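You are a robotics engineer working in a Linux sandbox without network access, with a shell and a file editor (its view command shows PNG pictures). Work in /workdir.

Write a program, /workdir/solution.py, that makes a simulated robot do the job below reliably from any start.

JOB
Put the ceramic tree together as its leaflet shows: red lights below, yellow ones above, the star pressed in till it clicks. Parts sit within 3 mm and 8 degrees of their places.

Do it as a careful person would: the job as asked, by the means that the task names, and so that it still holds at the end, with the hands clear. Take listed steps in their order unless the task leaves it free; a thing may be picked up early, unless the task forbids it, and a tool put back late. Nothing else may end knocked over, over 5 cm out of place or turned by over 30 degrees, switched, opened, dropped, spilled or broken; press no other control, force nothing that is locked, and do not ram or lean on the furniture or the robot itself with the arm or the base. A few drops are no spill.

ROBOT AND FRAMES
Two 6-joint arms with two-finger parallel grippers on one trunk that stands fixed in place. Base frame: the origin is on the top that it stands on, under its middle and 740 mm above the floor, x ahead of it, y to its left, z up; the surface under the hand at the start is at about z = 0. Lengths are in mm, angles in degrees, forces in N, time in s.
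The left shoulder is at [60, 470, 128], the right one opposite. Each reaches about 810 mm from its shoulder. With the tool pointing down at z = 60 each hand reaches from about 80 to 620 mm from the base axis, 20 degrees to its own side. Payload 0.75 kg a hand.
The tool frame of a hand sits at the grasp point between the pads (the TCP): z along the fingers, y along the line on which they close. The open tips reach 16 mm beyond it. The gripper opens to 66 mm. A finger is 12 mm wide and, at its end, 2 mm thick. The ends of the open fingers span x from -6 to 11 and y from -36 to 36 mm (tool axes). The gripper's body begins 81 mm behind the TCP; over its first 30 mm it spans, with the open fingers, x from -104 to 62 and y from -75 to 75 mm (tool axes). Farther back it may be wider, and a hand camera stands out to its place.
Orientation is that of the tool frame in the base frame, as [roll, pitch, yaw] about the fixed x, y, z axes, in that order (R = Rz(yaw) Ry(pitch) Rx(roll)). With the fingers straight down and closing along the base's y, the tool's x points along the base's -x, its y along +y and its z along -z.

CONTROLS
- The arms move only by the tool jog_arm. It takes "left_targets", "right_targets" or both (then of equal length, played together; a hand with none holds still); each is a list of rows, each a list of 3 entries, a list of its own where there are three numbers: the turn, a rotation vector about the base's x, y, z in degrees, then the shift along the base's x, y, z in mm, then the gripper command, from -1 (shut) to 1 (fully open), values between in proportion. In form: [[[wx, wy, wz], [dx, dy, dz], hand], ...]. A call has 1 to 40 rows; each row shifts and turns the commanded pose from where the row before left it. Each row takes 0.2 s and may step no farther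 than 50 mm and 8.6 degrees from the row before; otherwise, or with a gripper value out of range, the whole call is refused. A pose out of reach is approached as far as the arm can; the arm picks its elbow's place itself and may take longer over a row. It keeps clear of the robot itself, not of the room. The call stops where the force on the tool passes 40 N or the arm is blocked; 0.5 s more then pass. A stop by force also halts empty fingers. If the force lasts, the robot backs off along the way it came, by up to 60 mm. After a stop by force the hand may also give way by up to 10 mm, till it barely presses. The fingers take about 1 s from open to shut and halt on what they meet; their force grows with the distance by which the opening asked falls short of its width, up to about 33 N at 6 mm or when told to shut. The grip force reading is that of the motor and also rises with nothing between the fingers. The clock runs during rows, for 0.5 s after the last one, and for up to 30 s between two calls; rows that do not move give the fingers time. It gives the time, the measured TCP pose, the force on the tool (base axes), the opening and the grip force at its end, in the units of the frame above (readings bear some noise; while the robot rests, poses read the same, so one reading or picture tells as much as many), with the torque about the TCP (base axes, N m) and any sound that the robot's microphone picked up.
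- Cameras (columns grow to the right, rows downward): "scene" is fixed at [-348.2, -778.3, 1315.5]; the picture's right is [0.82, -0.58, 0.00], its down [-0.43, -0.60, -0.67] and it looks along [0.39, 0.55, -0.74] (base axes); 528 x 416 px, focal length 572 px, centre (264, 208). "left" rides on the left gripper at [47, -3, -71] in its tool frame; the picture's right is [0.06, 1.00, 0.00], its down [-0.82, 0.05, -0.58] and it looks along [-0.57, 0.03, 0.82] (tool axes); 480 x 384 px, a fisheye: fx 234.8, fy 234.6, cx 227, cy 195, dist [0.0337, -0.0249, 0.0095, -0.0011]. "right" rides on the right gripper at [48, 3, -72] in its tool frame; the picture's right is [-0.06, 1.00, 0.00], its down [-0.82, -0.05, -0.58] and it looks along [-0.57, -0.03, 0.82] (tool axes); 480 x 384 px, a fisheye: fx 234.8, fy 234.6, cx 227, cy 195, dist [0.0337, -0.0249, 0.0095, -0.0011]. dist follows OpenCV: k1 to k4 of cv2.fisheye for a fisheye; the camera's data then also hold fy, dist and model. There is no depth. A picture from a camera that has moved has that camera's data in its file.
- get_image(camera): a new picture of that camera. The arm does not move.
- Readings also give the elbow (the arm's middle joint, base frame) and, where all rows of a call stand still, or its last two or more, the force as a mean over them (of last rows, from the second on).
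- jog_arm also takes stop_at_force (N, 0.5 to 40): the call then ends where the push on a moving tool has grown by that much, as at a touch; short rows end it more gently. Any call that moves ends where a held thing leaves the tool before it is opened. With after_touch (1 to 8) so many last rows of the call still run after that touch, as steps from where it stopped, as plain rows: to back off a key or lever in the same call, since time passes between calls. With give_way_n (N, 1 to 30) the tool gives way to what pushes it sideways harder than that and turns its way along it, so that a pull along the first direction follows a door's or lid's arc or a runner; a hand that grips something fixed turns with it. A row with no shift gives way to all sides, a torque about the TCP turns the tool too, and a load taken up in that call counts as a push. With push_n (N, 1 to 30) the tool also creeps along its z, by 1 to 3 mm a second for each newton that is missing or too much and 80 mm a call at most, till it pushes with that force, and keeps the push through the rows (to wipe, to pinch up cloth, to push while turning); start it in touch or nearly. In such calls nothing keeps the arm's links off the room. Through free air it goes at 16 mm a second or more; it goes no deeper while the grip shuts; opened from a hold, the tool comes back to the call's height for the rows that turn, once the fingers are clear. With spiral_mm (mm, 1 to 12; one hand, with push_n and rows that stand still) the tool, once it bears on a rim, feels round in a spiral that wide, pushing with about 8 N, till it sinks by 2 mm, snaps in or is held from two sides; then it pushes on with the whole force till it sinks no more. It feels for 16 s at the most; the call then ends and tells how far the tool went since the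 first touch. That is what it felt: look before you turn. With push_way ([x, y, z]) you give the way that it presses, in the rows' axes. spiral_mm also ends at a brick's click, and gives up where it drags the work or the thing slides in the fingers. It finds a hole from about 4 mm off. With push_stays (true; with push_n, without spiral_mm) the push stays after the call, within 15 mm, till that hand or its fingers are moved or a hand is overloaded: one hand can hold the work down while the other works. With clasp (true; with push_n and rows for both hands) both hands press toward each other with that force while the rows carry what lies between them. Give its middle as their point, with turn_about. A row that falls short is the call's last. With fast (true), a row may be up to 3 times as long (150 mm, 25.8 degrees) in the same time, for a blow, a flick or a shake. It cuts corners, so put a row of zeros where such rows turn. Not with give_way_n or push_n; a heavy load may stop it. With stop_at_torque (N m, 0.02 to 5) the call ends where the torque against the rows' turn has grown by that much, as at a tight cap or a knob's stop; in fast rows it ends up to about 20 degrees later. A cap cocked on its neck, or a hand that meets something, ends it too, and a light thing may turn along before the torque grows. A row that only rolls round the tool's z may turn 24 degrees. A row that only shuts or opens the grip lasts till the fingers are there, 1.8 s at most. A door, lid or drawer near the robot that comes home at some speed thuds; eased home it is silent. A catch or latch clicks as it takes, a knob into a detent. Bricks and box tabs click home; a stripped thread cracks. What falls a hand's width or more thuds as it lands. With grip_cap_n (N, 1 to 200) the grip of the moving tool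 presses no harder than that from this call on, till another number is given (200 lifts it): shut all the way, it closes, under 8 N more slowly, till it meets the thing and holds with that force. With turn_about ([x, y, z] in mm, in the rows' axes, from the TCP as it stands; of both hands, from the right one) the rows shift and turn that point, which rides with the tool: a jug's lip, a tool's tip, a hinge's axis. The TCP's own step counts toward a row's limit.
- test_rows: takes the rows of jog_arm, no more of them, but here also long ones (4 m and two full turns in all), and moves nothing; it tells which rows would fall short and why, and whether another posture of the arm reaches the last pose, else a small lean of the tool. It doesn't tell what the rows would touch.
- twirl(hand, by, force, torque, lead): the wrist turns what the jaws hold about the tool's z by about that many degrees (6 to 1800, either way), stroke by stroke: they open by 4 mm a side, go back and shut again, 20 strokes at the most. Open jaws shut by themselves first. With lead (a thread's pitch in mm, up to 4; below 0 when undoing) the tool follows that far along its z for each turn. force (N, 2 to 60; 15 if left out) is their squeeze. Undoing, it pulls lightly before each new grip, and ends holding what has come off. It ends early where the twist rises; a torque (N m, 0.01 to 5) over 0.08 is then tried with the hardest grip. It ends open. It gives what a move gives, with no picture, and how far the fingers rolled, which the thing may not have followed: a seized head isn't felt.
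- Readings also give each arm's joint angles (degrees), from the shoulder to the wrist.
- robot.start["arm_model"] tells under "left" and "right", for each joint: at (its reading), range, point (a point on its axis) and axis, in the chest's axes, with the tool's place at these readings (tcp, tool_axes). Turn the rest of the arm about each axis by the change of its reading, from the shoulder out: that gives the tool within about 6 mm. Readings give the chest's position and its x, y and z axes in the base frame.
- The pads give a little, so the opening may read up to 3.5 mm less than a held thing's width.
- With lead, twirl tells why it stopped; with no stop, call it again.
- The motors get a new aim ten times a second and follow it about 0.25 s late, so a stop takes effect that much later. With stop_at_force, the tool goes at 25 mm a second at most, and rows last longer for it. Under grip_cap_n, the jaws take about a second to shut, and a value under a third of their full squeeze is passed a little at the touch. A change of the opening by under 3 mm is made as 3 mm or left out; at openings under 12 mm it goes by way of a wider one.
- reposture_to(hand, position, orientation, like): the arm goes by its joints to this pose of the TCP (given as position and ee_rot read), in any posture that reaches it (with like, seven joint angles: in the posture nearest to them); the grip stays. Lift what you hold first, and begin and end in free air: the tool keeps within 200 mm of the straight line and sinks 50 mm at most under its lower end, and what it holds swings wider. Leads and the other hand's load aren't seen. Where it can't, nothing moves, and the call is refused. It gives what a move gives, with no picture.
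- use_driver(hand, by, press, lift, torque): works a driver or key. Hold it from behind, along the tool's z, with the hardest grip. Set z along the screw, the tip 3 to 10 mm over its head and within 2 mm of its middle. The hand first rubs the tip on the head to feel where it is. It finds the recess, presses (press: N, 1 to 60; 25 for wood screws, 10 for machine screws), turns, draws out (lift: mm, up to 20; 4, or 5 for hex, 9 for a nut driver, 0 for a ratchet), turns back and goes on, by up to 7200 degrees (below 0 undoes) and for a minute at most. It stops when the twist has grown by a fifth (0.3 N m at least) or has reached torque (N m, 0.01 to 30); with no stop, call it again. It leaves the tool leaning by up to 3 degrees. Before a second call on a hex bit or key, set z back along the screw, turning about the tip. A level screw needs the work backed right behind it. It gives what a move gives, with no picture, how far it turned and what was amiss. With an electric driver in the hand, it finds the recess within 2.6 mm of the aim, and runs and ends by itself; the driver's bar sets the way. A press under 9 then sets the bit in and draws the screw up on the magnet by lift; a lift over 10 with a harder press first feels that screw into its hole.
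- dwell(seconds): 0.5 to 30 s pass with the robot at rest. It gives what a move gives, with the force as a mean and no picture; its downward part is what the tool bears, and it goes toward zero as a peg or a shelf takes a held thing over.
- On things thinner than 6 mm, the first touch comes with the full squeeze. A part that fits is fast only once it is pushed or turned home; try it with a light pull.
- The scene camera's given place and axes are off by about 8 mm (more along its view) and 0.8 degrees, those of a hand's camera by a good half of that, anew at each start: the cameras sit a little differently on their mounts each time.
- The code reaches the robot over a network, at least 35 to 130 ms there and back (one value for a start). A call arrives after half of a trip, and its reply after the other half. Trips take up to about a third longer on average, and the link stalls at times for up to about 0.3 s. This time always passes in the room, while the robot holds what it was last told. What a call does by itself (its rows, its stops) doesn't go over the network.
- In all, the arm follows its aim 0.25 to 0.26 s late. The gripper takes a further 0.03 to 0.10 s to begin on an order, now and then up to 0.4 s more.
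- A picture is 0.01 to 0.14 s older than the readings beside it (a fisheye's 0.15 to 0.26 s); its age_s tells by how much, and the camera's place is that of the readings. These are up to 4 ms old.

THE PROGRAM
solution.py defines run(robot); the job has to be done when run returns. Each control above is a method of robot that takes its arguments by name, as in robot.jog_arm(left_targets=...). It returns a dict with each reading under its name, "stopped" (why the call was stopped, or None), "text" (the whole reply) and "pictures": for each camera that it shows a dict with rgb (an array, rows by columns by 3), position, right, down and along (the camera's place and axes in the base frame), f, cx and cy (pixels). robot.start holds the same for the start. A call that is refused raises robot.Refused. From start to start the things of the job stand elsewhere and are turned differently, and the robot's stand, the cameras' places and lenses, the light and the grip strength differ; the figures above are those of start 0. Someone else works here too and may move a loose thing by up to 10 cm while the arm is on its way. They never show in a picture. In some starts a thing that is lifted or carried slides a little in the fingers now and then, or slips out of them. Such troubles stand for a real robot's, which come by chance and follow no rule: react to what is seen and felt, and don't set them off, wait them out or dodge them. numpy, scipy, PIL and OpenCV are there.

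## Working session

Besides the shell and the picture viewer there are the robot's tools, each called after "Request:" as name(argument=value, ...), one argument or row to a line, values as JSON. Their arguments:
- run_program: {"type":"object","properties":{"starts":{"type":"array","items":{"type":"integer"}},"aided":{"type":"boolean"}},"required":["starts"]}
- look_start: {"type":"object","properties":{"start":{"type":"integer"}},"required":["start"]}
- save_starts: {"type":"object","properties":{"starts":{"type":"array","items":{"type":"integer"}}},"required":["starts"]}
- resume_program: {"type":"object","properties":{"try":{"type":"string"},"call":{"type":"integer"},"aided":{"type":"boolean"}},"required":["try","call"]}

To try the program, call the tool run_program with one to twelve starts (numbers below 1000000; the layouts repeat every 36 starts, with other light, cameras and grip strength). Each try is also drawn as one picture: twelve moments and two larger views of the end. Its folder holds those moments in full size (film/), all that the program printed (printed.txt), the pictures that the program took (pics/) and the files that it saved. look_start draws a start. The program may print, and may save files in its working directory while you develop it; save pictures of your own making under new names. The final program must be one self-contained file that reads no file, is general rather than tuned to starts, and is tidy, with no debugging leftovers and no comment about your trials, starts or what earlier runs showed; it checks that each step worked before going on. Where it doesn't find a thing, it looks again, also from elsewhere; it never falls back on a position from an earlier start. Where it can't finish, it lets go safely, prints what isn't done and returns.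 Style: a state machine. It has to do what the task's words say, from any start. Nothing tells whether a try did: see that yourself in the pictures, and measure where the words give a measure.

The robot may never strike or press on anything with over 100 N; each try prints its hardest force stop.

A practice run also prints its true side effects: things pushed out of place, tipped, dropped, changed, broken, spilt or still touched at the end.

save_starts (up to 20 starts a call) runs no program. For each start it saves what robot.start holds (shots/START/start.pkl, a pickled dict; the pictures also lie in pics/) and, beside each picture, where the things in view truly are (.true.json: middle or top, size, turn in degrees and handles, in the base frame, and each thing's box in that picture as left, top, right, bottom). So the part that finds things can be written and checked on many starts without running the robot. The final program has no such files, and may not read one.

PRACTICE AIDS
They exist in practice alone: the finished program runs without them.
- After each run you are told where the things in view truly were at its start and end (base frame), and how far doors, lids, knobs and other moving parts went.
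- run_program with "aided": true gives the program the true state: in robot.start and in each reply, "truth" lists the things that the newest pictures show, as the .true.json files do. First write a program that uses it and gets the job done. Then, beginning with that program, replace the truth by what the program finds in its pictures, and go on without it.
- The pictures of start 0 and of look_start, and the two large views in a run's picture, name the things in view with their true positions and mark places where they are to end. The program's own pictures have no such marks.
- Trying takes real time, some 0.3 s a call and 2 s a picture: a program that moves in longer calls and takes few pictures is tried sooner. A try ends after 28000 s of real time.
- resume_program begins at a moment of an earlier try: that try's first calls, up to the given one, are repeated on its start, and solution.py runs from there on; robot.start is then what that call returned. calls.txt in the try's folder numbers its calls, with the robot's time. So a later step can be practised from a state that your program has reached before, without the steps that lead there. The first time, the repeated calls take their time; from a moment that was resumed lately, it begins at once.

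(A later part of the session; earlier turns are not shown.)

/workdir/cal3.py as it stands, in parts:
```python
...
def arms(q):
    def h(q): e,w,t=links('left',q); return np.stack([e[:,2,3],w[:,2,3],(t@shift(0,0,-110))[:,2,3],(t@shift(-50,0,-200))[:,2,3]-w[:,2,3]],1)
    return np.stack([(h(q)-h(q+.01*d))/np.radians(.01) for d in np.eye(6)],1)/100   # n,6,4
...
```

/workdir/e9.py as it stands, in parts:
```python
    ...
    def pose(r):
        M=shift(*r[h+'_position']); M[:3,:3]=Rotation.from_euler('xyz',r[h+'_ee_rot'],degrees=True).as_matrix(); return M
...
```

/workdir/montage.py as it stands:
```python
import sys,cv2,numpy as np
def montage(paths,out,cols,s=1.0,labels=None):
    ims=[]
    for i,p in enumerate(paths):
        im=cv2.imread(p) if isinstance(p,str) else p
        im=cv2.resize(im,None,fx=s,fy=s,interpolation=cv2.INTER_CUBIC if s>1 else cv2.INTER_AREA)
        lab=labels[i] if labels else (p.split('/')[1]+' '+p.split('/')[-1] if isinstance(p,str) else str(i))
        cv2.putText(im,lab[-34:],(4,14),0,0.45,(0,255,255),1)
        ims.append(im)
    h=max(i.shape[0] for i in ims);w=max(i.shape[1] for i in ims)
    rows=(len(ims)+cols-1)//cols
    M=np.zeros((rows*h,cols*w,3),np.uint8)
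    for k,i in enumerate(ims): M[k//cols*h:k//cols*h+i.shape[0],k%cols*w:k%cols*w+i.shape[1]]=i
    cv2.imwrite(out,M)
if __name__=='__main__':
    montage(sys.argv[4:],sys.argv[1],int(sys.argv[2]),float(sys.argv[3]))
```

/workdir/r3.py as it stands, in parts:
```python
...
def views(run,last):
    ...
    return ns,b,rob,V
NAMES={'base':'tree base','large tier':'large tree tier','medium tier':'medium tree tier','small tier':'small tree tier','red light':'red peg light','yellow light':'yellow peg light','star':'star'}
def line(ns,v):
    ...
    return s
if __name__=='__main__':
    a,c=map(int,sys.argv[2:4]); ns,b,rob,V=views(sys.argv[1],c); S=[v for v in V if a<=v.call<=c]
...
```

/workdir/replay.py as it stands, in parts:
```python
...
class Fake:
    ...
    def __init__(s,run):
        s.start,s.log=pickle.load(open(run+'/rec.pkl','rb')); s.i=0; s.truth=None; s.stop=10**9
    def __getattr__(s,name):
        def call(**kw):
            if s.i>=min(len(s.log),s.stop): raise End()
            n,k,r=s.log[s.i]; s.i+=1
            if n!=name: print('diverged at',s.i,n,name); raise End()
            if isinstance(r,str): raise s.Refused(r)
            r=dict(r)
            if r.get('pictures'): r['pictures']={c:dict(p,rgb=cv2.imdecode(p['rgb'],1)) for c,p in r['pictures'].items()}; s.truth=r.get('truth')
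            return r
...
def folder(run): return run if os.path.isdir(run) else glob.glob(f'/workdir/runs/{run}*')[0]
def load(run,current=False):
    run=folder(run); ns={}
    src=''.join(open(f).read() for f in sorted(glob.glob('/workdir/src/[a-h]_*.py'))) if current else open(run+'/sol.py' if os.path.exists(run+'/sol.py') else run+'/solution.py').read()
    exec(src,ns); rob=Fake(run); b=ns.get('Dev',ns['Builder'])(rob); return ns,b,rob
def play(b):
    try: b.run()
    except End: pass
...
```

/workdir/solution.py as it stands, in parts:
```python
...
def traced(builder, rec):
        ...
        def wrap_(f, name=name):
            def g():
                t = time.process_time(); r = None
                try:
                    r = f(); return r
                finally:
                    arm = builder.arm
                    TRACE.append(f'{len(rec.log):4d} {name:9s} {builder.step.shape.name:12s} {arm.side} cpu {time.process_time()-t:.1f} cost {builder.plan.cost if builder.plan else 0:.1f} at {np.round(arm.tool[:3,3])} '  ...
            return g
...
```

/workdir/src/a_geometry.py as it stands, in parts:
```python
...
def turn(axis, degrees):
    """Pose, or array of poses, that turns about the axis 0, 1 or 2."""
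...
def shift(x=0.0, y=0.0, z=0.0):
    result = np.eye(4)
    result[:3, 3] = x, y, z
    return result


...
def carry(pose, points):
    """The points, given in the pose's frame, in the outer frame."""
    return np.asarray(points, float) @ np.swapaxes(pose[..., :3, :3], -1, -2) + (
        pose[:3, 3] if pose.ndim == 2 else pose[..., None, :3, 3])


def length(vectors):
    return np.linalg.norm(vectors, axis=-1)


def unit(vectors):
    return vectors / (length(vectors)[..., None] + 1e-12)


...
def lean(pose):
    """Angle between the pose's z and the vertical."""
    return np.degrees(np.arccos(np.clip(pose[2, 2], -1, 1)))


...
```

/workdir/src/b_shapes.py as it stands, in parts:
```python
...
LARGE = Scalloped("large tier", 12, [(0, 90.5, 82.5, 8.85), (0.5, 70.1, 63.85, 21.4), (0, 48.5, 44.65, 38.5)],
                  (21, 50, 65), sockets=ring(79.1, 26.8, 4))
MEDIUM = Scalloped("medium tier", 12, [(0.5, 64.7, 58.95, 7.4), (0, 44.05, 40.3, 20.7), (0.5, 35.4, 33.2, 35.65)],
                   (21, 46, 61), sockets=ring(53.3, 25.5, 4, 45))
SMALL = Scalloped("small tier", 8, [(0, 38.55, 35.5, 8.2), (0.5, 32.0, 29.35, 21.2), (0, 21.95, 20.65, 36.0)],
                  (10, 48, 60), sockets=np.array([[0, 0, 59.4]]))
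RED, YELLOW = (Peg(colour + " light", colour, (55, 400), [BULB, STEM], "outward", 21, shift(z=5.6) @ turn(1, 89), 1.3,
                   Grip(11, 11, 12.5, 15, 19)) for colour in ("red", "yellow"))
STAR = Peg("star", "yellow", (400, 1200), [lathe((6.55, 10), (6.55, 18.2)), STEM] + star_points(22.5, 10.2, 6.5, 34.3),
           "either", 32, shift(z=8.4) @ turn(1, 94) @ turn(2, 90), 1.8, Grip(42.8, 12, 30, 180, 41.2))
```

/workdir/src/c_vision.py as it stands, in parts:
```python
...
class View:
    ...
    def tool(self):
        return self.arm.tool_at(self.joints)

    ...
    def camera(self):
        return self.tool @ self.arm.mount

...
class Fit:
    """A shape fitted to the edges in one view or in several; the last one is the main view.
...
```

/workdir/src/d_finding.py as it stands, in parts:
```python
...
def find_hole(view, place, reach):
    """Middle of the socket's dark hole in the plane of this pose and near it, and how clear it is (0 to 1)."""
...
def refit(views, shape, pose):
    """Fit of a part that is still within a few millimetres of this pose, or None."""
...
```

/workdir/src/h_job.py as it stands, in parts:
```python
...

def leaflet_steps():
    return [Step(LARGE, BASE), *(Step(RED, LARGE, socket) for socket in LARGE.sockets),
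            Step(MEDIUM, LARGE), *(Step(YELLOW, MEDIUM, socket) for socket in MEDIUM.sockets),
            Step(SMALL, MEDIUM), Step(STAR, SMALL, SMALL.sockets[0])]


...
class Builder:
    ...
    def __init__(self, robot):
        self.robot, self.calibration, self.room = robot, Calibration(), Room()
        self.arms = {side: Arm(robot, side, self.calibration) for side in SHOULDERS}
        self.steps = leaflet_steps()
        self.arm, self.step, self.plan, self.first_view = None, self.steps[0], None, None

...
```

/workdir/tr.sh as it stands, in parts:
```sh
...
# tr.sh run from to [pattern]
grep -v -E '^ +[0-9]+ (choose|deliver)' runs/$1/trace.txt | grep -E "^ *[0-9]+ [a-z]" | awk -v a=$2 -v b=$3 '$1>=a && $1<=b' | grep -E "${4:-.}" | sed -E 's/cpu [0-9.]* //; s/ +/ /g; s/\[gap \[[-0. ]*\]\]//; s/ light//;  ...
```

View /workdir/tmp/a.png

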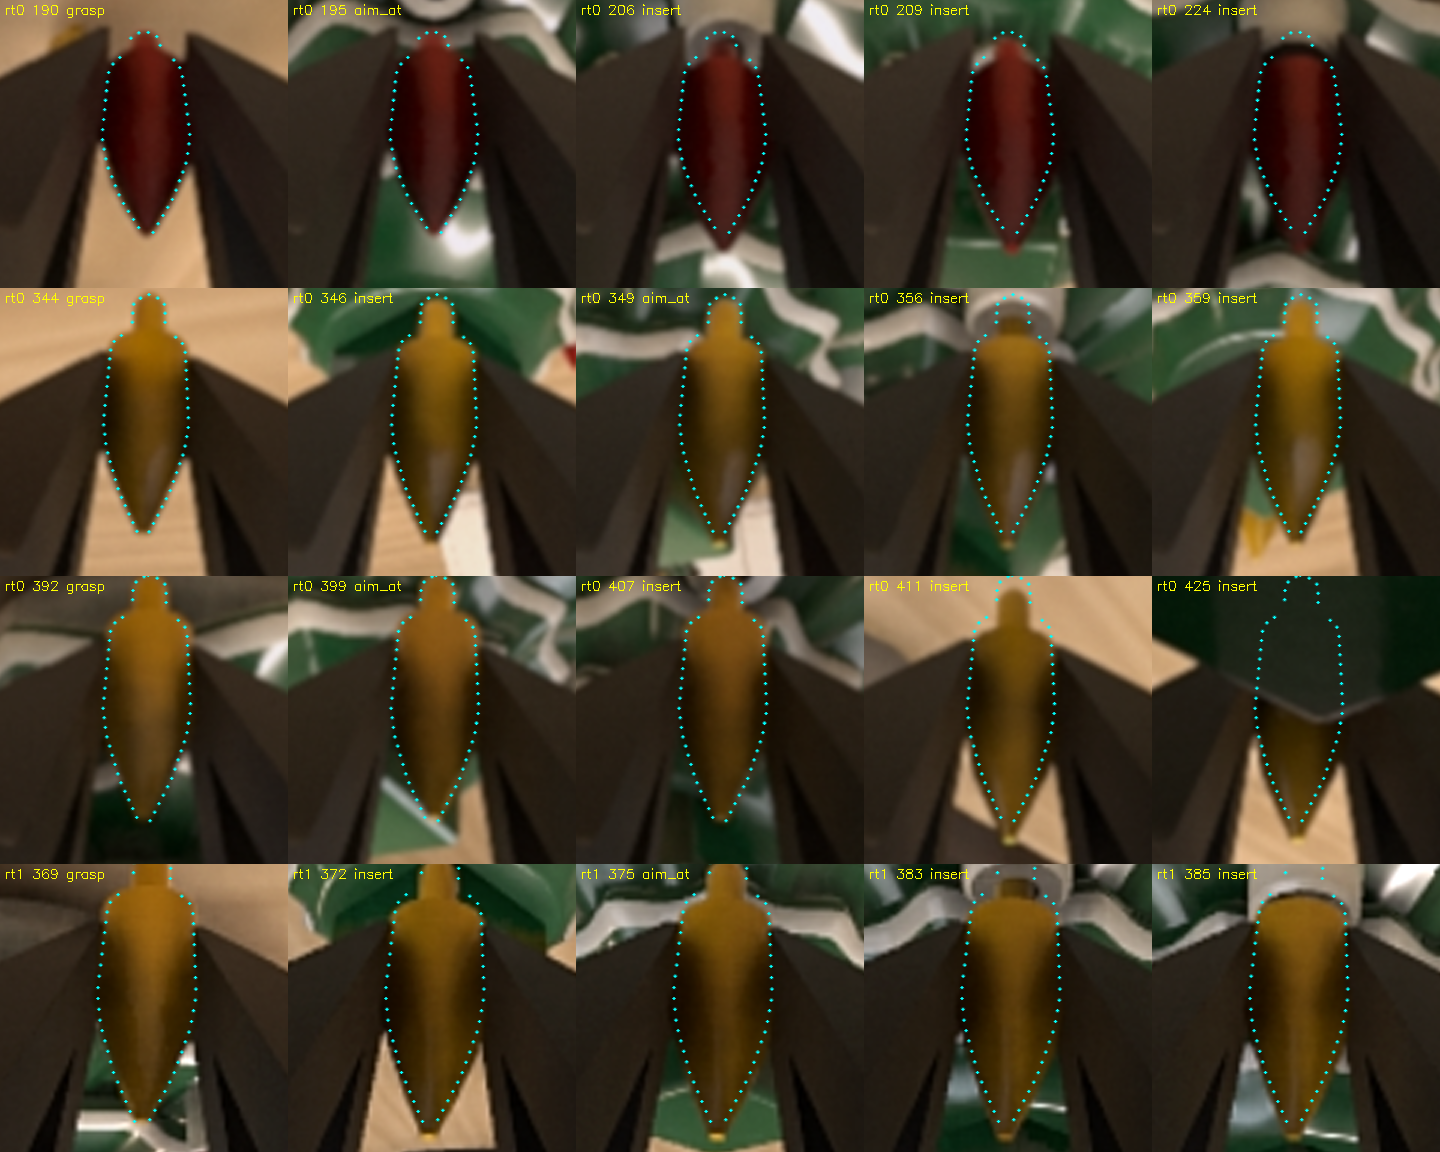

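```bash
cd /workdir && cat > cache.py <<'E'
"""cache the views of a run: python3 cache.py run... ; use get(run)"""
from r3 import *
from types import SimpleNamespace as NS
def make(run):
    ns,b,rob,V=views(run,10**9); out=[]
    for v in V:
        st=v.step
        out.append(dict(call=v.call,by=v.by,side=v.arm.side,raw=cv2.imencode('.png',v.raw)[1],joints=v.joints,opening=v.opening,truth=v.truth,load=v.load and v.load.name,before=v.before,in_hand=v.in_hand,
            step=b.steps.index(st),parts=[(s.name,p,m) for s,p,m in v.parts]))
    pickle.dump(dict(views=out,start=rob.start,errors=b.calibration.errors,arms={s:(a.mount,a.white_balance) for s,a in b.arms.items()}),open(folder(run)+'/views.pkl','wb'))
def get(run,G,keep=lambda d:True):
    D=pickle.load(open(folder(run)+'/views.pkl','rb')); cal=G['Calibration'](); cal.errors=D['errors']; arms={}
    SH={G[k].name:G[k] for k in 'BASE LARGE MEDIUM SMALL RED YELLOW STAR'.split()}; steps=G['leaflet_steps']()
    for s,(m,w) in D['arms'].items(): a=arms[s]=G['Arm'](NS(start=D['start']),s,cal); a.mount,a.white_balance=m,w
    for d in D['views']:
        if not keep(d): continue
        a=arms[d['side']]; a.joints,a.opening=d['joints'],d['opening']; a.load=d['load'] and NS(shape=SH[d['load']],in_hand=d['in_hand'])
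        v=G['View'](a,cv2.imdecode(d['raw'],1)); v.run=run
        for k in 'call by truth before in_hand'.split(): setattr(v,k,d[k])
        v.load=d['load'] and SH[d['load']]; v.step=steps[d['step']]; v.parts=[(SH[n],p,m) for n,p,m in d['parts']]; yield v
if __name__=='__main__':
    for r in sys.argv[1:]: make(r)
E
(python3 cache.py 019_start0 019_start2 019_start5 & python3 cache.py 019_start1 019_start4 019_start33; wait); cat > a1.py <<'E'
from dev import *
from cache import get,NAMES
R=[]
for run in ['019_start%d'%s for s in (0,1,2,4,5,33)]:
    for v in get(run,globals(),lambda d:d['load'] and d['by'] in('grasp','aim_at_socket','insert')):
        if v.by=='grasp': first=v.in_hand; continue
        if v.step.socket is None: continue
        sh=v.step.carrier; pose=[p for s,p,m in v.parts if s is sh][0]; fit=refit([v],sh,pose)
        if not fit: continue
        if v.by=='insert' and (v.tool@first)[2,3]<carry(pose,v.step.socket)[2]+20: continue
        sock=carry(fit.pose,v.step.socket); hole,con=find_hole(v,fit.pose@shift(*v.step.socket),3)
        if con<.6: continue
        d=sock-v.camera[:3,3]; slope=d[:2]/-d[2]; rad=unit((sock-fit.pose[:3,3])[:2]) if sh is not SMALL else np.zeros(2)
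        P=v.tool@first; c=carry(P,[0,0,v.load.height/2]); t=min([t for t in v.truth if t['name']==NAMES[v.load.name]],key=lambda t:length(np.array(t['centre'])-c)); tt=[t for t in v.truth if t['name']==NAMES[sh.name]][0]
        tc=carry(fit.pose,[0,0,sh.height/2]); e=(c-tc)-(np.array(t['centre'])-tt['centre']); ah=unit(slope)
        R.append((sh.name,v.by,run,v.call,(hole-sock)[:2],slope,rad,e,ah,180-lean(v.tool),length(d)))
pickle.dump(R,open('tmp/a1.pkl','wb'))
for nm in ('large tier','medium tier','small tier'):
  for by in ('aim_at_socket','insert'):
    S=[r for r in R if r[0]==nm and r[1]==by]
    A=np.concatenate([np.c_[r[6],[-r[6][1],r[6][0]],r[5],r[8]] for r in S]); y=np.concatenate([r[4] for r in S])
    for cols in ([0,1,2],[0,1,3],[0,1,2,3]):
        x=np.linalg.lstsq(A[:,cols],y,rcond=None)[0]; print(nm,by[:3],len(S),dict(zip(np.array(['rad','tan','slope','ahead'])[cols].tolist(),x.round(2).tolist())),'res',(A[:,cols]@x-y).std().round(2))
    E=np.array([[r[7][:2]@r[8],np.cross(r[8],r[7][:2]),r[7][2]] for r in S]); print('   est-true (light - tier): ahead, side, z: median',np.median(E,0),'std',E.std(0))
E
python3 a1.py 2>&1 | grep -v -i deprec
```

```text
Still running in the background as job /tmp/bash_jobs.1000/1baf37d41542 (pid 4758).
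```

```bash
cd /workdir && ls -la runs/019*/views.pkl; top -bn1 | head -15; cat /tmp/bash_jobs.1000/1baf37d41542/stdout
```

```text
-rw-r--r-- 1 agent agent 49402275 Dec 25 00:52 runs/019_start0/views.pkl
-rw-r--r-- 1 agent agent 40451613 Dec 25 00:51 runs/019_start1/views.pkl
-rw-r--r-- 1 agent agent 29589204 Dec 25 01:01 runs/019_start2/views.pkl
-rw-r--r-- 1 agent agent 23419445 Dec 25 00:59 runs/019_start4/views.pkl
top - 01:02:11 up  4:36,  0 users,  load average: 3.54, 3.69, 2.29
Tasks: 84 total, 2 running, 82 sleep, 0 d-sleep, 0 stopped, 0 zombie
%Cpu(s): 52.5 us,  0.0 sy,  0.0 ni, 47.5 id,  0.0 wa,  0.0 hi,  0.0 si,  0.0 st 
MiB Mem :   3984.7 total,   1413.6 free,   2595.6 used,    195.3 buff/cache     
MiB Swap:      0.0 total,      0.0 free,      0.0 used.   1389.2 avail Mem 

  PID USER      PR  NI    VIRT    RES    SHR S  %CPU  %MEM     TIME+ COMMAND
 4762 agent     20   0 2799656   2.2g  22764 R  99.1  56.7   4:59.61 python3.13
  442 root      20   0   24992  17196   3460 S   5.0   0.4   4:22.26 python3.13
    1 root      10 -10   65672  13284   9988 S   0.0   0.3   0:50.54 process_a+
    2 root      20   0       0      0      0 S   0.0   0.0   0:00.00 kthreadd
    3 root      20   0       0      0      0 S   0.0   0.0   0:00.00 pool_work+
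    4 root       0 -20       0      0      0 I   0.0   0.0   0:00.00 kworker/R+
    5 root       0 -20       0      0      0 I   0.0   0.0   0:00.00 kworker/R+
    6 root       0 -20       0      0      0 I   0.0   0.0   0:00.00 kworker/R+
```

```bash
cd /workdir && kill -- -$(cat /tmp/bash_jobs.1000/1baf37d41542/pid); cat > rec.py <<'E'


# ---- development only
import pickle, time, traceback, sys
class Rec:
    def __init__(s, robot):
        s.robot, s.start, s.Refused, s.log = robot, robot.start, robot.Refused, []
    def __getattr__(s, name):
        def call(**kw):
            try: r = getattr(s.robot, name)(**kw)
            except s.robot.Refused as e:
                s.log.append((name, kw, str(e))); raise
            r2 = dict(r)
            if r.get('pictures'):
                r2['pictures'] = {k: dict(p, rgb=cv2.imencode('.png', np.asarray(p['rgb']))[1]) for k, p in r['pictures'].items()}
            if r.get('heard'): NOTES.append(f"<{len(s.log) + 1} {r['heard']}>")
            s.log.append((name, kw, r2)); return r
        return call
def traced(builder, rec):
    for name in STATES:
        def wrap_(f, name=name):
            def g():
                t = time.process_time(); r = None
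                try:
                    r = f(); return r
                except Trouble as e:
                    NOTES.append(f'!! {str(e)[:70]}'); raise
                finally:
                    arm = builder.arm
                    TRACE.append(f'{len(rec.log):4d} {name:9s} {builder.step.shape.name:12s} {arm.side} cpu {time.process_time()-t:.1f} cost {builder.plan.cost if builder.plan else 0:.1f} at {np.round(arm.tool[:3,3])} ' + ' '.join(NOTES)); NOTES.clear()
            return g
        if hasattr(builder, name): setattr(builder, name, wrap_(getattr(builder, name)))
    old = builder.look
    def look(*a, **k):
        load = builder.arm.load; before = load and load.in_hand
        v = old(*a, **k)
        VIEWS.append(dict(call=len(rec.log), by=sys._getframe(1).f_code.co_name, side=v.arm.side, joints=v.joints, opening=v.opening, load=load and load.shape.name, before=before,
                          in_hand=load and load.in_hand, step=builder.steps.index(builder.step), parts=[(p.shape.name, p.pose.copy(), p.mounted) for p in builder.room.parts if p.in_hand is None]))
        return v
    builder.look = look
STATES = 'survey choose search inspect grasp deliver set_down stack insert press check recover finish review verify'.split()
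TRACE, NOTES, VIEWS = [], [], []
def run(robot):
    rec = Rec(robot); b = globals().get('Dev', Builder)(rec); traced(b, rec)
    try: b.run()
    except Exception: traceback.print_exc(); print(traceback.format_exc()[-1500:])
    finally:
        pickle.dump((rec.start, rec.log), open('rec.pkl', 'wb')); open('trace.txt', 'w').write('\n'.join(TRACE) + '\n')
        pickle.dump(dict(views=VIEWS, errors=b.calibration.errors, arms={s: (a.mount, a.white_balance) for s, a in b.arms.items()},
                         room=(b.room.bare, b.room.timber)), open('views.pkl', 'wb'))
E
cat > cache.py <<'E'
"""views of a run: get(run, globals(), keep); python3 cache.py run makes views.pkl by replay"""
from replay import *
import io,contextlib
from types import SimpleNamespace as NS
NAMES={'base':'tree base','large tier':'large tree tier','medium tier':'medium tree tier','small tier':'small tree tier','red light':'red peg light','yellow light':'yellow peg light','star':'star'}
def make(run,last):
    ns,b,rob=load(run); rob.stop=last; out=[]; old=b.look
    def look(*a,**k):
        load=b.arm.load; before=load and load.in_hand; v=old(*a,**k)
        out.append(dict(call=rob.i,by=sys._getframe(1).f_code.co_name,side=v.arm.side,joints=v.joints,opening=v.opening,load=load and load.shape.name,before=before,in_hand=load and load.in_hand,
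            step=b.steps.index(b.step),parts=[(p.shape.name,p.pose.copy(),p.mounted) for p in b.room.parts if p.in_hand is None])); return v
    b.look=look
    with contextlib.redirect_stdout(io.StringIO()): play(b)
    pickle.dump(dict(views=out,errors=b.calibration.errors,arms={s:(a.mount,a.white_balance) for s,a in b.arms.items()},room=(b.room.bare,b.room.timber)),open(folder(run)+'/views.pkl','wb'))
def get(run,G,keep=lambda d:True):
    D=pickle.load(open(folder(run)+'/views.pkl','rb')); start,log=pickle.load(open(folder(run)+'/rec.pkl','rb')); cal=G['Calibration'](); cal.errors=D['errors']; arms={}
    SH={G[k].name:G[k] for k in 'BASE LARGE MEDIUM SMALL RED YELLOW STAR'.split()}; steps=G['leaflet_steps']()
    for s,(m,w) in D['arms'].items(): a=arms[s]=G['Arm'](NS(start=start),s,cal); a.mount,a.white_balance=m,w
    for d in D['views']:
        if not keep(d): continue
        a=arms[d['side']]; a.joints,a.opening=d['joints'],d['opening']; a.load=d['load'] and NS(shape=SH[d['load']],in_hand=d['in_hand']); r=log[d['call']-1][2]
        v=G['View'](a,cv2.imdecode(r['pictures'][d['side']]['rgb'],1)); v.run=run; v.truth=r.get('truth'); v.room=D.get('room')
        for k in 'call by before in_hand'.split(): setattr(v,k,d[k])
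        v.load=d['load'] and SH[d['load']]; v.step=steps[d['step']]; v.parts=[(SH[n],p,m) for n,p,m in d['parts']]; yield v
def true_of(v,shape,c):
    ts=[t for t in v.truth or [] if t['name']==NAMES[shape.name]]
    return min(ts,key=lambda t:np.linalg.norm(np.array(t['centre'])-c)) if ts else None
if __name__=='__main__': make(sys.argv[1],int(sys.argv[2]))
E
export OMP_NUM_THREADS=1 OPENBLAS_NUM_THREADS=1; time (python3 cache.py 019_start5 225 & python3 cache.py 019_start33 600; wait); time python3 a1.py 2>&1 | grep -v -i -E 'deprec|np.cross'
```

```text
Traceback (most recent call last):
  File "/workdir/a1.py", line 5, in <module>
    for v in get(run,globals(),lambda d:d['load'] and d['by'] in('grasp','aim_at_socket','insert')):
             ~~~^^^^^^^^^^^^^^^^^^^^^^^^^^^^^^^^^^^^^^^^^^^^^^^^^^^^^^^^^^^^^^^^^^^^^^^^^^^^^^^^^^^
  File "/workdir/cache.py", line 16, in get
    D=pickle.load(open(folder(run)+'/views.pkl','rb')); start,log=pickle.load(open(folder(run)+'/rec.pkl','rb')); cal=G['Calibration'](); cal.errors=D['errors']; arms={}
EOFError: Ran out of inputbash: kill: (-4758) - No such process

real	0m42.180s
user	1m0.015s
sys	0m0.691s

real	0m2.876s
user	0m2.761s
sys	0m0.111s
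```

```bash
cd /workdir && export OMP_NUM_THREADS=1 OPENBLAS_NUM_THREADS=1; (python3 cache.py 019_start4 520 & python3 cache.py 019_start2 400; wait); python3 a1.py 2>&1 | grep -v -i -E 'deprec|np.cross'
```

```text
large tier aim 38 {'rad': 0.49, 'tan': -0.07, 'slope': -0.78} res 0.11
large tier aim 38 {'rad': 0.63, 'tan': -0.05, 'ahead': -0.46} res 0.13
large tier aim 38 {'rad': 0.54, 'tan': -0.06, 'slope': -0.52, 'ahead': -0.18} res 0.1
   est-true (light - tier): ahead, side, z: median [-0.82 -0.02  1.09] std [1.2  0.55 1.7 ]
large tier ins 36 {'rad': 0.28, 'tan': -0.06, 'slope': -0.72} res 0.11
large tier ins 36 {'rad': 0.34, 'tan': -0.05, 'ahead': -0.31} res 0.14
large tier ins 36 {'rad': 0.28, 'tan': -0.07, 'slope': -0.76, 'ahead': 0.02} res 0.11
   est-true (light - tier): ahead, side, z: median [-0.99 -0.03  1.12] std [1.1  0.5  1.81]
medium tier aim 19 {'rad': 0.29, 'tan': 0.01, 'slope': -0.69} res 0.14
medium tier aim 19 {'rad': 0.45, 'tan': 0.03, 'ahead': -0.52} res 0.1
medium tier aim 19 {'rad': 0.43, 'tan': 0.02, 'slope': -0.08, 'ahead': -0.47} res 0.1
   est-true (light - tier): ahead, side, z: median [-1.88  0.03  0.41] std [1.1  0.52 0.99]
medium tier ins 21 {'rad': 0.16, 'tan': -0.06, 'slope': -0.56} res 0.13
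medium tier ins 21 {'rad': 0.23, 'tan': -0.05, 'ahead': -0.34} res 0.12
medium tier ins 21 {'rad': 0.23, 'tan': -0.05, 'slope': 0.02, 'ahead': -0.35} res 0.12
   est-true (light - tier): ahead, side, z: median [-1.33  0.14  0.31] std [0.99 0.52 1.04]
small tier aim 9 {'rad': 0.0, 'tan': 0.0, 'slope': -1.19} res 0.14
small tier aim 9 {'rad': 0.0, 'tan': 0.0, 'ahead': -0.65} res 0.2
small tier aim 9 {'rad': 0.0, 'tan': -0.0, 'slope': -3.14, 'ahead': 1.13} res 0.06
   est-true (light - tier): ahead, side, z: median [-1.32 -0.35  0.5 ] std [0.47 0.48 0.49]
small tier ins 9 {'rad': 0.0, 'tan': 0.0, 'slope': -0.98} res 0.14
small tier ins 9 {'rad': 0.0, 'tan': 0.0, 'ahead': -0.42} res 0.16
small tier ins 9 {'rad': 0.0, 'tan': 0.0, 'slope': -3.04, 'ahead': 0.94} res 0.1
   est-true (light - tier): ahead, side, z: median [-0.76 -0.1   0.35] std [0.51 0.3  0.34]
```

```bash
cd /workdir && cat > a2.py <<'E'
from dev import *
R=pickle.load(open('tmp/a1.pkl','rb')); last=-99
for i,r in enumerate(R):
    if r[1]=='aim_at_socket' and i and R[i-1][1]=='insert':
        q=R[i-1]; f=lambda r:np.array([r[7][:2]@r[8],r[8][0]*r[7][1]-r[8][1]*r[7][0],r[7][2]]).round(1)
        if r[2]=='019_start2' and 130<r[3]<300: continue
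        print(r[2][4:],r[3],r[0][:3],'tilt %.0f slope %.2f dist %.0f'%(r[9],length(r[5]),r[10]),'rad.ahead %.1f'%(r[6]@r[8]),f(r),f(q))
E
python3 a2.py
```

```text
start0 84 lar tilt 1 slope 0.38 dist 124 rad.ahead -1.0 [-1.4 -0.   2.7] [-1.1 -0.1  2.3]
start0 121 lar tilt 0 slope 0.36 dist 123 rad.ahead 1.0 [-0.8  0.3  1.7] [-1.6  0.2  1.7]
start0 157 lar tilt 28 slope 0.96 dist 125 rad.ahead -1.0 [-3.  -0.5  1.1] [-3.1 -0.6  0.8]
start0 195 lar tilt 10 slope 0.62 dist 124 rad.ahead -1.0 [-1.4  0.3  1.9] [-1.3  0.7  0.1]
start0 212 lar tilt 12 slope 0.67 dist 122 rad.ahead -1.0 [-0.5  0.1 -0.4] [-0.7 -0.  -1.5]
start0 280 med tilt 11 slope 0.15 dist 128 rad.ahead 1.0 [-0.7 -0.   1.2] [-1.  -0.7  1.3]
start0 315 med tilt 30 slope 1.00 dist 118 rad.ahead -1.0 [-1.4  0.  -0.5] [-0.8  0.3 -0.9]
start0 349 med tilt 29 slope 1.03 dist 117 rad.ahead -0.9 [-2.   0.  -1.7] [-1.4  0.3 -1.1]
start0 362 med tilt 25 slope 0.90 dist 117 rad.ahead -1.0 [-0.8 -0.4 -0.5] [-1.1 -0.5 -1.6]
start0 399 med tilt 26 slope 0.89 dist 117 rad.ahead -1.0 [-1.9  0.6  1.2] [-2.3  0.1  0.8]
start0 508 sma tilt 63 slope 0.42 dist 151 rad.ahead 0.0 [-0.3 -0.5 -0.7] [-0.2 -0.1 -0.6]
start1 84 lar tilt 19 slope 0.74 dist 108 rad.ahead 1.0 [-1.6 -0.4  1.1] [-1.5 -0.8  1.3]
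start1 117 lar tilt 1 slope 0.35 dist 111 rad.ahead -1.0 [-1.5  1.2  0.9] [-1.1  0.8  1.3]
start1 152 lar tilt 0 slope 0.36 dist 112 rad.ahead 1.0 [-0.4 -0.6  1.6] [-1.2 -0.7  0.7]
start1 190 lar tilt 40 slope 1.25 dist 106 rad.ahead -1.0 [-1.2  0.4  0.2] [-1.1 -0.   0.2]
start1 260 med tilt 12 slope 0.58 dist 112 rad.ahead 1.0 [ 0.1 -0.2  0.4] [-0.5 -0.1  0.5]
start1 294 med tilt 37 slope 1.16 dist 105 rad.ahead -1.0 [-2.8  1.1  0.2] [-2.4  0.7  0.2]
start1 329 med tilt 28 slope 0.92 dist 107 rad.ahead -1.0 [-2.2  1.   0.4] [-0.9  1.5 -0.5]
start1 375 med tilt 30 slope 0.98 dist 104 rad.ahead -1.0 [-2.6 -0.1 -1.9] [-2.1  0.2 -1.8]
start1 447 sma tilt 78 slope 0.62 dist 131 rad.ahead 0.0 [-1.5 -0.8  0.4] [-1.7 -0.6  0.5]
start1 465 sma tilt 78 slope 0.58 dist 135 rad.ahead 0.0 [-1.4 -0.5  0. ] [-1.3 -0.2 -0.2]
start1 480 sma tilt 78 slope 0.61 dist 131 rad.ahead 0.0 [-1.2  0.5  0.3] [-1.2  0.3  0.4]
start1 497 sma tilt 78 slope 0.61 dist 132 rad.ahead 0.0 [-1.5  0.1  0.5] [-0.8  0.   0.2]
start1 515 sma tilt 78 slope 0.59 dist 135 rad.ahead 0.0 [-1.3  0.6  0.8] [-0.4 -0.1  0.5]
start1 529 sma tilt 78 slope 0.61 dist 132 rad.ahead 0.0 [-1.1  0.2  0.6] [-0.5  0.3  0.4]
start2 84 lar tilt 1 slope 0.32 dist 121 rad.ahead 1.0 [0.7 0.1 1.5] [0.1 0.5 1.4]
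start2 117 lar tilt 1 slope 0.31 dist 122 rad.ahead 1.0 [ 0.1 -0.3  0.6] [0.  0.1 1.1]
start2 321 lar tilt 18 slope 0.65 dist 118 rad.ahead -1.0 [-0.6 -0.4 -0.2] [ 0.  -0.4  0.9]
start2 335 lar tilt 13 slope 0.54 dist 114 rad.ahead 1.0 [0.4 0.1 0.8] [-0.6  0.3  0.7]
start2 374 lar tilt 5 slope 0.20 dist 132 rad.ahead 0.9 [ 3.3  0.4 -8.3] [ 3.   0.2 -8.8]
start4 80 lar tilt 11 slope 0.64 dist 126 rad.ahead 1.0 [-0.8  0.5  1. ] [-1.6  0.3  1.4]
start4 114 lar tilt 11 slope 0.64 dist 125 rad.ahead 1.0 [-1.9  0.3  1.3] [-1.1 -0.4  1.3]
start4 146 lar tilt 2 slope 0.40 dist 127 rad.ahead -1.0 [-1.6 -0.3  1.5] [-0.6 -0.3  1.9]
start4 159 lar tilt 2 slope 0.40 dist 126 rad.ahead -1.0 [-1.9  0.   2.4] [-1.2 -0.2  2.1]
start4 216 lar tilt 41 slope 1.54 dist 117 rad.ahead -1.0 [-1.4 -0.6  0.3] [-2.  -0.7 -0.2]
start4 285 med tilt 1 slope 0.41 dist 126 rad.ahead -1.0 [-1.1  0.3  1.5] [-0.8  0.3  0.4]
start4 321 med tilt 30 slope 1.07 dist 123 rad.ahead -1.0 [-0.9 -0.6 -0.1] [-0.3 -0.9 -0.2]
start4 357 med tilt 11 slope 0.21 dist 129 rad.ahead 1.0 [-0.1  1.1  1.1] [-0.2  0.5  0.5]
start4 394 med tilt 40 slope 1.48 dist 116 rad.ahead -1.0 [-2.3 -0.2 -0.6] [-2.7  0.3 -0.3]
start4 480 sma tilt 79 slope 0.65 dist 142 rad.ahead 0.0 [-2.1 -0.4  1.2] [-1.6  0.4  0.2]
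start5 84 lar tilt 1 slope 0.33 dist 122 rad.ahead 1.0 [ 0.1 -0.4  2. ] [0.3 0.6 1.1]
start5 117 lar tilt 1 slope 0.32 dist 118 rad.ahead 1.0 [-0.9 -0.6  1.6] [-1.3 -0.5  1.1]
start5 191 lar tilt 30 slope 1.02 dist 123 rad.ahead -1.0 [-0.1 -1.  -0.5] [-0.4 -0.3 -0.2]
start33 83 lar tilt 18 slope 0.66 dist 116 rad.ahead 1.0 [-3.1 -1.3  2.9] [-3.4 -0.9  3.7]
start33 121 lar tilt 60 slope 0.41 dist 118 rad.ahead -1.0 [-2.5  0.1  1.1] [-1.4  0.2  0.7]
start33 154 lar tilt 36 slope 1.13 dist 110 rad.ahead -0.9 [-3.7  1.4  2. ] [-3.6  1.   1.5]
start33 188 lar tilt 20 slope 0.72 dist 115 rad.ahead -1.0 [-1.1  1.1  0.3] [-0.9 -0.5  0.1]
start33 256 med tilt 28 slope 0.89 dist 113 rad.ahead -1.0 [-3.3  0.5  0.8] [-2.8 -0.   0.3]
start33 274 med tilt 26 slope 0.84 dist 112 rad.ahead -1.0 [-2.6  0.1  0.9] [-2.7 -0.2  0.4]
start33 306 med tilt 27 slope 0.87 dist 113 rad.ahead -1.0 [-4.2 -0.4  0.2] [-3.8 -0.1  1.2]
start33 343 med tilt 10 slope 0.53 dist 115 rad.ahead 0.9 [-1.4 -0.2  2. ] [-2.1 -0.5  0.5]
start33 360 med tilt 7 slope 0.46 dist 110 rad.ahead 1.0 [-1.3 -0.5  0.5] [-0.8 -0.5  0.9]
start33 411 med tilt 29 slope 0.90 dist 111 rad.ahead -1.0 [-3.3  0.6  0.7] [-3.   0.6  0.5]
start33 535 sma tilt 64 slope 0.39 dist 138 rad.ahead 0.0 [-0.9 -0.5  0.6] [-0.6 -0.4  0.4]
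```

```bash
cd /workdir && export OMP_NUM_THREADS=1 OPENBLAS_NUM_THREADS=1; cat > a3.py <<'E'
from dev import *
from cache import get,NAMES,true_of
for run in ['019_start%d'%s for s in (0,1,4,5,33)]:
    for v in get(run,globals(),lambda d:d['load'] and d['by'] in('grasp','aim_at_socket','insert')):
        if v.by=='grasp': first=v.in_hand; continue
        if v.step.socket is None: continue
        sh=v.step.carrier; pose=[p for s,p,m in v.parts if s is sh][0]; sock0=carry(pose,v.step.socket); P=v.tool@first
        if P[2,3]>sock0[2]+25: continue
        fit=Fit(v,sh,pose,(2,2,2,1.5,1.5,3)); sock=carry(fit.pose,v.step.socket); ah=unit((sock-v.camera[:3,3])[:2]); A=np.array([[*ah,0],[-ah[1],ah[0],0],[0,0,1]])
        c=carry(P,[0,0,v.load.height/2]); t=true_of(v,v.load,c); tt=true_of(v,sh,c)
        ts=min([carry(shift(*tt['centre'])@turn(2,tt['yaw']+k)@shift(z=-sh.height/2),v.step.socket) for k in range(0,360,90)],key=lambda p:length(p-c))
        f=lambda x:(A@x).round(1)
        if v.by[0]=='a': print(f"\n{run[9:]} {v.call} t{180-lean(v.tool):.0f} hover est c-s {f(c-sock)[:2]} true {f(t['centre']-ts)[:2]} lean {lean(fit.pose):.1f}",end='')
        else: print(f" | tip {f(P[:3,3]-sock)} mv {f(sock-sock0)[:2]} true {f(t['centre']-ts)[0]}",end='')
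E
python3 a3.py | sed -E 's/ +/ /g; s/\[ /[/g'
```

```text
0 84 t1 hover est c-s [2.4 -0.4] true [3.9 0. ] lean 1.8 | tip [-1.2 0.1 -4.4] mv [0.3 -0.2] true 1.0 | tip [-1.1 -0. -7.3] mv [-0.1 -0.1] true 1.0
0 121 t0 hover est c-s [4.1 -1.3] true [4.9 -2. ] lean 0.2 | tip [-0.8 -1. -3.9] mv [0.2 -0.6] true 1.2 | tip [-1. -0.3 -7.6] mv [0.3 -0.3] true 0.4
0 157 t28 hover est c-s [-0.1 -0. ] true [2.9 -0.6] lean 0.8 | tip [-2.2 -0.2 -4.3] mv [0. 0.5] true -0.1 | tip [-2. -0.4 -7.3] mv [-0.1 0.2] true 0.9
0 195 t10 hover est c-s [-0.7 -0.7] true [0.6 -1.6] lean 1.4 | tip [-0.9 -1.1 -3.3] mv [-0.1 0.2] true 0.8
0 212 t12 hover est c-s [-0.6 0.3] true [-0.2 -0.1] lean 1.6 | tip [-0.8 0.3 -7.2] mv [0.3 0.2] true 0.8 | tip [-1. 0.4 -9.6] mv [-0.5 0.8] true 0.9
0 280 t11 hover est c-s [8.9 -0.6] true [9.7 -0.5] lean 0.2 | tip [-1.2 -0. -4.6] mv [0.6 0.3] true 0.1 | tip [-0.8 -0.2 -7.6] mv [0.6 0.3] true 0.1
0 315 t30 hover est c-s [0.1 1.1] true [1.5 1.3] lean 0.5 | tip [-0.4 -0. -4.9] mv [0.3 -0.2] true 1.3 | tip [-0.6 -0.3 -8.5] mv [0.5 -0.3] true 1.3
0 349 t29 hover est c-s [0.2 -0.2] true [2.2 -0.2] lean 0.4 | tip [-1. -0.5 -5.5] mv [1. 0.5] true 1.9
0 362 t25 hover est c-s [1.3 -0.3] true [2.1 0.3] lean 0.9 | tip [-1.1 0.3 -6.3] mv [0.8 0. ] true 2.9 | tip [-1.5 -0.1 -10. ] mv [1.6 0.5] true 2.9
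0 399 t26 hover est c-s [0.9 -0.3] true [2.8 -0.6] lean 0.7 | tip [-1.1 -1.4 1.3] mv [-2.5 2.3] true 4.5
0 414 t27 hover est c-s [1. -0.4] true [2.7 -1. ] lean 0.5 | tip [-1.3 -0.7 -5.4] mv [1. 1.1] true 0.7
0 431 t28 hover est c-s [0.1 -0.9] true [2. -0.6] lean 0.3 | tip [-1.4 -0. -7.1] mv [0.3 0.4] true 0.7 | tip [-1.5 -0. -11. ] mv [0.2 0.5] true 0.7
0 508 t63 hover est c-s [4. -0.2] true [4.5 0.2] lean 0.4 | tip [-1.5 0.6 -4.8] mv [0.8 -0.1] true 0.0 | tip [-1.1 0.2 -7.5] mv [0.9 0. ] true 0.0
1 84 t19 hover est c-s [-0.1 0.2] true [1.4 0.2] lean 0.5 | tip [-0.9 0.3 -5.2] mv [0.5 0.4] true 0.6 | tip [-0.8 -0.1 -7.6] mv [0.5 0.3] true 0.1
1 117 t1 hover est c-s [3.2 -0.1] true [4.7 -1.2] lean 0.6 | tip [-1. -0.6 -3.8] mv [0.1 0.2] true 0.5 | tip [-1. -0.7 -7.2] mv [0.2 0.2] true 0.5
1 152 t0 hover est c-s [4.6 -0.1] true [5. 0.3] lean 0.6 | tip [-0.5 -0.5 -5.2] mv [0.9 0. ] true -0.8 | tip [-0.5 -0.4 -7.4] mv [0.8 0.2] true -0.8
1 190 t40 hover est c-s [-0.9 -0.4] true [0.3 -1.2] lean 0.2 | tip [-1.5 0.5 -3.2] mv [0.1 0.5] true -1.0 | tip [-1.1 0. -9.1] mv [0. 0.9] true -0.1
1 260 t12 hover est c-s [-0. 0.3] true [-0.1 0.6] lean 0.1 | tip [-0.1 -0.2 -4.2] mv [-0. -0.] true -0.1 | tip [-0.2 0. -8.2] mv [-0.3 -0. ] true -0.1
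1 294 t37 hover est c-s [-0.5 -0. ] true [2.3 -1. ] lean 0.7 | tip [-2.3 -0. -3.3] mv [0.6 -0.1] true 2.1 | tip [-2.4 -0. -7.8] mv [0.7 0. ] true 2.1
1 329 t28 hover est c-s [0.1 -0. ] true [2.3 -1. ] lean 0.5 | tip [-1.1 0.6 -4.7] mv [0.9 -0.1] true 2.1 | tip [-1.5 0.6 -8.7] mv [1. -0.3] true 1.1
1 375 t30 hover est c-s [0.4 0.2] true [3. 0.3] lean 0.9 | tip [-2.1 -0.1 -5.8] mv [0.5 -0.2] true 1.1 | tip [-2.5 -0.2 -10.1] mv [0.7 0.2] true 1.1
1 447 t78 hover est c-s [-0.3 0.5] true [1.8 1.3] lean 1.1 | tip [-0.1 -1.1 4.4] mv [0.2 0.4] true 2.2
1 465 t78 hover est c-s [0.4 -0.6] true [2.2 -0.1] lean 0.8 | tip [-0.2 0.2 1.5] mv [0.5 0.2] true 2.2
1 480 t78 hover est c-s [-0.4 1. ] true [1.3 0.4] lean 1.0 | tip [-2.4 0.2 -3.8] mv [0.4 0.5] true -0.5 | tip [-2.4 0.2 -3.6] mv [0.5 0.4] true -0.9
1 497 t78 hover est c-s [-0.8 -1.8] true [1.2 -1.9] lean 1.0 | tip [-0.7 0.6 1.5] mv [0.2 -0.4] true 0.4
1 515 t78 hover est c-s [-0. -0.3] true [1.8 -0.9] lean 1.0 | tip [0.5 0.3 1.6] mv [0.4 -0. ] true 2.2
1 529 t78 hover est c-s [-0.4 0.7] true [1.3 0.4] lean 1.1 | tip [-2.8 -0.3 -6.2] mv [-0.4 0.4] true -0.5 | tip [-2.5 -0.2 -7.2] mv [-0.2 0.1] true 0.5
4 80 t11 hover est c-s [0.9 -0.2] true [1.6 -0.2] lean 0.3 | tip [-0.3 -0.1 -6.1] mv [0.2 0.4] true 0.3 | tip [-0.4 -0.1 -8.4] mv [0.2 0.2] true 0.3
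4 114 t11 hover est c-s [0.3 0.2] true [2.3 0.6] lean 0.1 | tip [-0.3 -0.3 -3.4] mv [0.1 0.3] true 0.3 | tip [-0.5 -0.4 -7.7] mv [0.1 0.3] true 0.3
4 146 t2 hover est c-s [3.8 -0.1] true [5.6 -0.7] lean 1.1 | tip [0.9 -0.9 -0. ] mv [-2.1 0.4] true 2.9
4 159 t2 hover est c-s [3.9 -0.7] true [5.6 -1.2] lean 1.6 | tip [-0.6 0.1 -3.6] mv [0.1 -0.3] true 0.3 | tip [-0.8 -0. -7.8] mv [0.2 -0.5] true 0.3
4 216 t41 hover est c-s [-0. 0.1] true [1.3 -0.1] lean 0.0 | tip [-1.7 0.2 -2.9] mv [-0.2 -0.3] true 0.7 | tip [-1.5 0.5 -7.2] mv [-0.3 -0.5] true 0.7
4 285 t1 hover est c-s [3.6 -1.2] true [4.7 -1.8] lean 1.4 | tip [-1.2 0.4 -4.1] mv [0. -0.2] true 0.1 | tip [-1. 0.2 -8.4] mv [0.2 0. ] true 1.0
4 321 t30 hover est c-s [0. -0.9] true [0.9 -0.6] lean 0.8 | tip [-1. -0.5 -4.8] mv [0. -0.2] true 1.4 | tip [-1.1 -0.6 -7.8] mv [0.1 -0. ] true 1.4
4 357 t11 hover est c-s [8. -0.1] true [8.1 -0.9] lean 0.1 | tip [-0.7 0.2 -4. ] mv [0.1 0.1] true -0.4 | tip [-0.7 -0. -7.8] mv [-0.1 -0.3] true -0.4
4 394 t40 hover est c-s [-0.8 0.4] true [1.4 0.4] lean 0.3 | tip [-1.4 0.6 -4.5] mv [-0.2 0.4] true 1.9 | tip [-1.5 0.6 -7.5] mv [-0.4 0.5] true 1.9
4 480 t79 hover est c-s [-1.3 0.2] true [1.3 0.4] lean 0.9 | tip [-2.3 -0.8 -3.6] mv [1.1 0.1] true 0.9 | tip [-2.4 -0.7 -6.7] mv [1.4 0.1] true 0.0
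5 84 t1 hover est c-s [4.2 -0.3] true [4.2 0.6] lean 0.4 | tip [0. 0.5 -4.8] mv [0.5 -0.2] true -0.8 | tip [0.4 0. -8.8] mv [0.4 -0.3] true -0.0
5 117 t1 hover est c-s [5.2 -0.7] true [6.1 -0. ] lean 0.3 | tip [-0.1 -0.2 -3.4] mv [-0.1 0.1] true 0.0 | tip [-0.1 -0.2 -7.5] mv [-0.2 0.3] true 0.0
5 151 t13 hover est c-s [8.5 -0.1] true [8.9 0.8] lean 0.4 | tip [-0. 0.5 -3.8] mv [0.1 -0.1] true -0.2 | tip [0.2 0.2 -7.6] mv [-0.1 -0.2] true -0.2
5 191 t30 hover est c-s [0.1 0.6] true [0.2 1.4] lean 0.4 | tip [-1.3 -0.2 -3.6] mv [0.3 0.3] true 0.2 | tip [-1.2 -0.2 -8.2] mv [-0.1 0.3] true 0.2
33 83 t18 hover est c-s [0.1 0.4] true [3.4 0.5] lean 0.5 | tip [-2.1 0.2 -4.4] mv [0.3 0.6] true 1.2 | tip [-2.1 0.2 -6.7] mv [0.5 0.3] true 0.8
33 121 t60 hover est c-s [4.4 -0.6] true [6.8 -0.6] lean 0.9 | tip [-1.3 -0.7 -3. ] mv [0.3 -0.2] true 0.5 | tip [-1.4 -0.6 -6.7] mv [0.4 -0.3] true 0.5
33 154 t36 hover est c-s [-0.5 -0.4] true [3.2 -1.8] lean 0.1 | tip [-3.5 -0.1 -2.6] mv [0. -0.1] true 0.6 | tip [-3.6 -0. -5.9] mv [0.1 0.1] true 0.6
33 188 t20 hover est c-s [0.2 -0.9] true [1. -0.8] lean 0.2 | tip [-0.5 -0.4 -5.6] mv [-0.4 0.2] true 0.2 | tip [-0.8 -0.6 -8. ] mv [-0.4 0.2] true -0.3
33 256 t28 hover est c-s [0.4 0. ] true [3.6 -0.6] lean 0.9 | tip [2.4 0.5 0.7] mv [-2. 1.] true 6.4
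33 274 t26 hover est c-s [0.8 -0.6] true [3.2 -0.5] lean 1.2 | tip [-1.2 -0.2 -4.3] mv [0.8 -0.3] true 3.3 | tip [-1.6 -0.1 -8.3] mv [1. 0.1] true 1.4
33 306 t27 hover est c-s [-0. -0.6] true [4.2 0.3] lean 0.9 | tip [-3.2 -0.3 -6. ] mv [0.5 0.5] true 1.4 | tip [-3.9 -0.5 -9. ] mv [0.9 0.2] true 1.4
33 343 t10 hover est c-s [0.3 0.3] true [1.4 0.1] lean 0.4 | tip [-1.1 -0.1 -3.5] mv [0.2 -0.5] true 0.0
33 360 t7 hover est c-s [5.9 -0.1] true [7.2 -0.3] lean 0.4 | tip [-1.1 0.1 -7.7] mv [2.6 0.3] true 0.8 | tip [1.7 -1.1 -10. ] mv [1.7 0.8] true 0.7
33 411 t29 hover est c-s [0.4 0.4] true [3.7 0.4] lean 0.7 | tip [-2.7 0. -4.2] mv [0.3 0. ] true 2.2 | tip [-3.2 0.1 -7.5] mv [0.5 -0.2] true 1.7
33 535 t64 hover est c-s [4.1 -0.4] true [5.1 -0.1] lean 0.3 | tip [-1.1 -0.1 -4.9] mv [1.3 -0.1] true 1.0 | tip [-1.7 0.2 -7. ] mv [1.5 0.3] true -0.2
```

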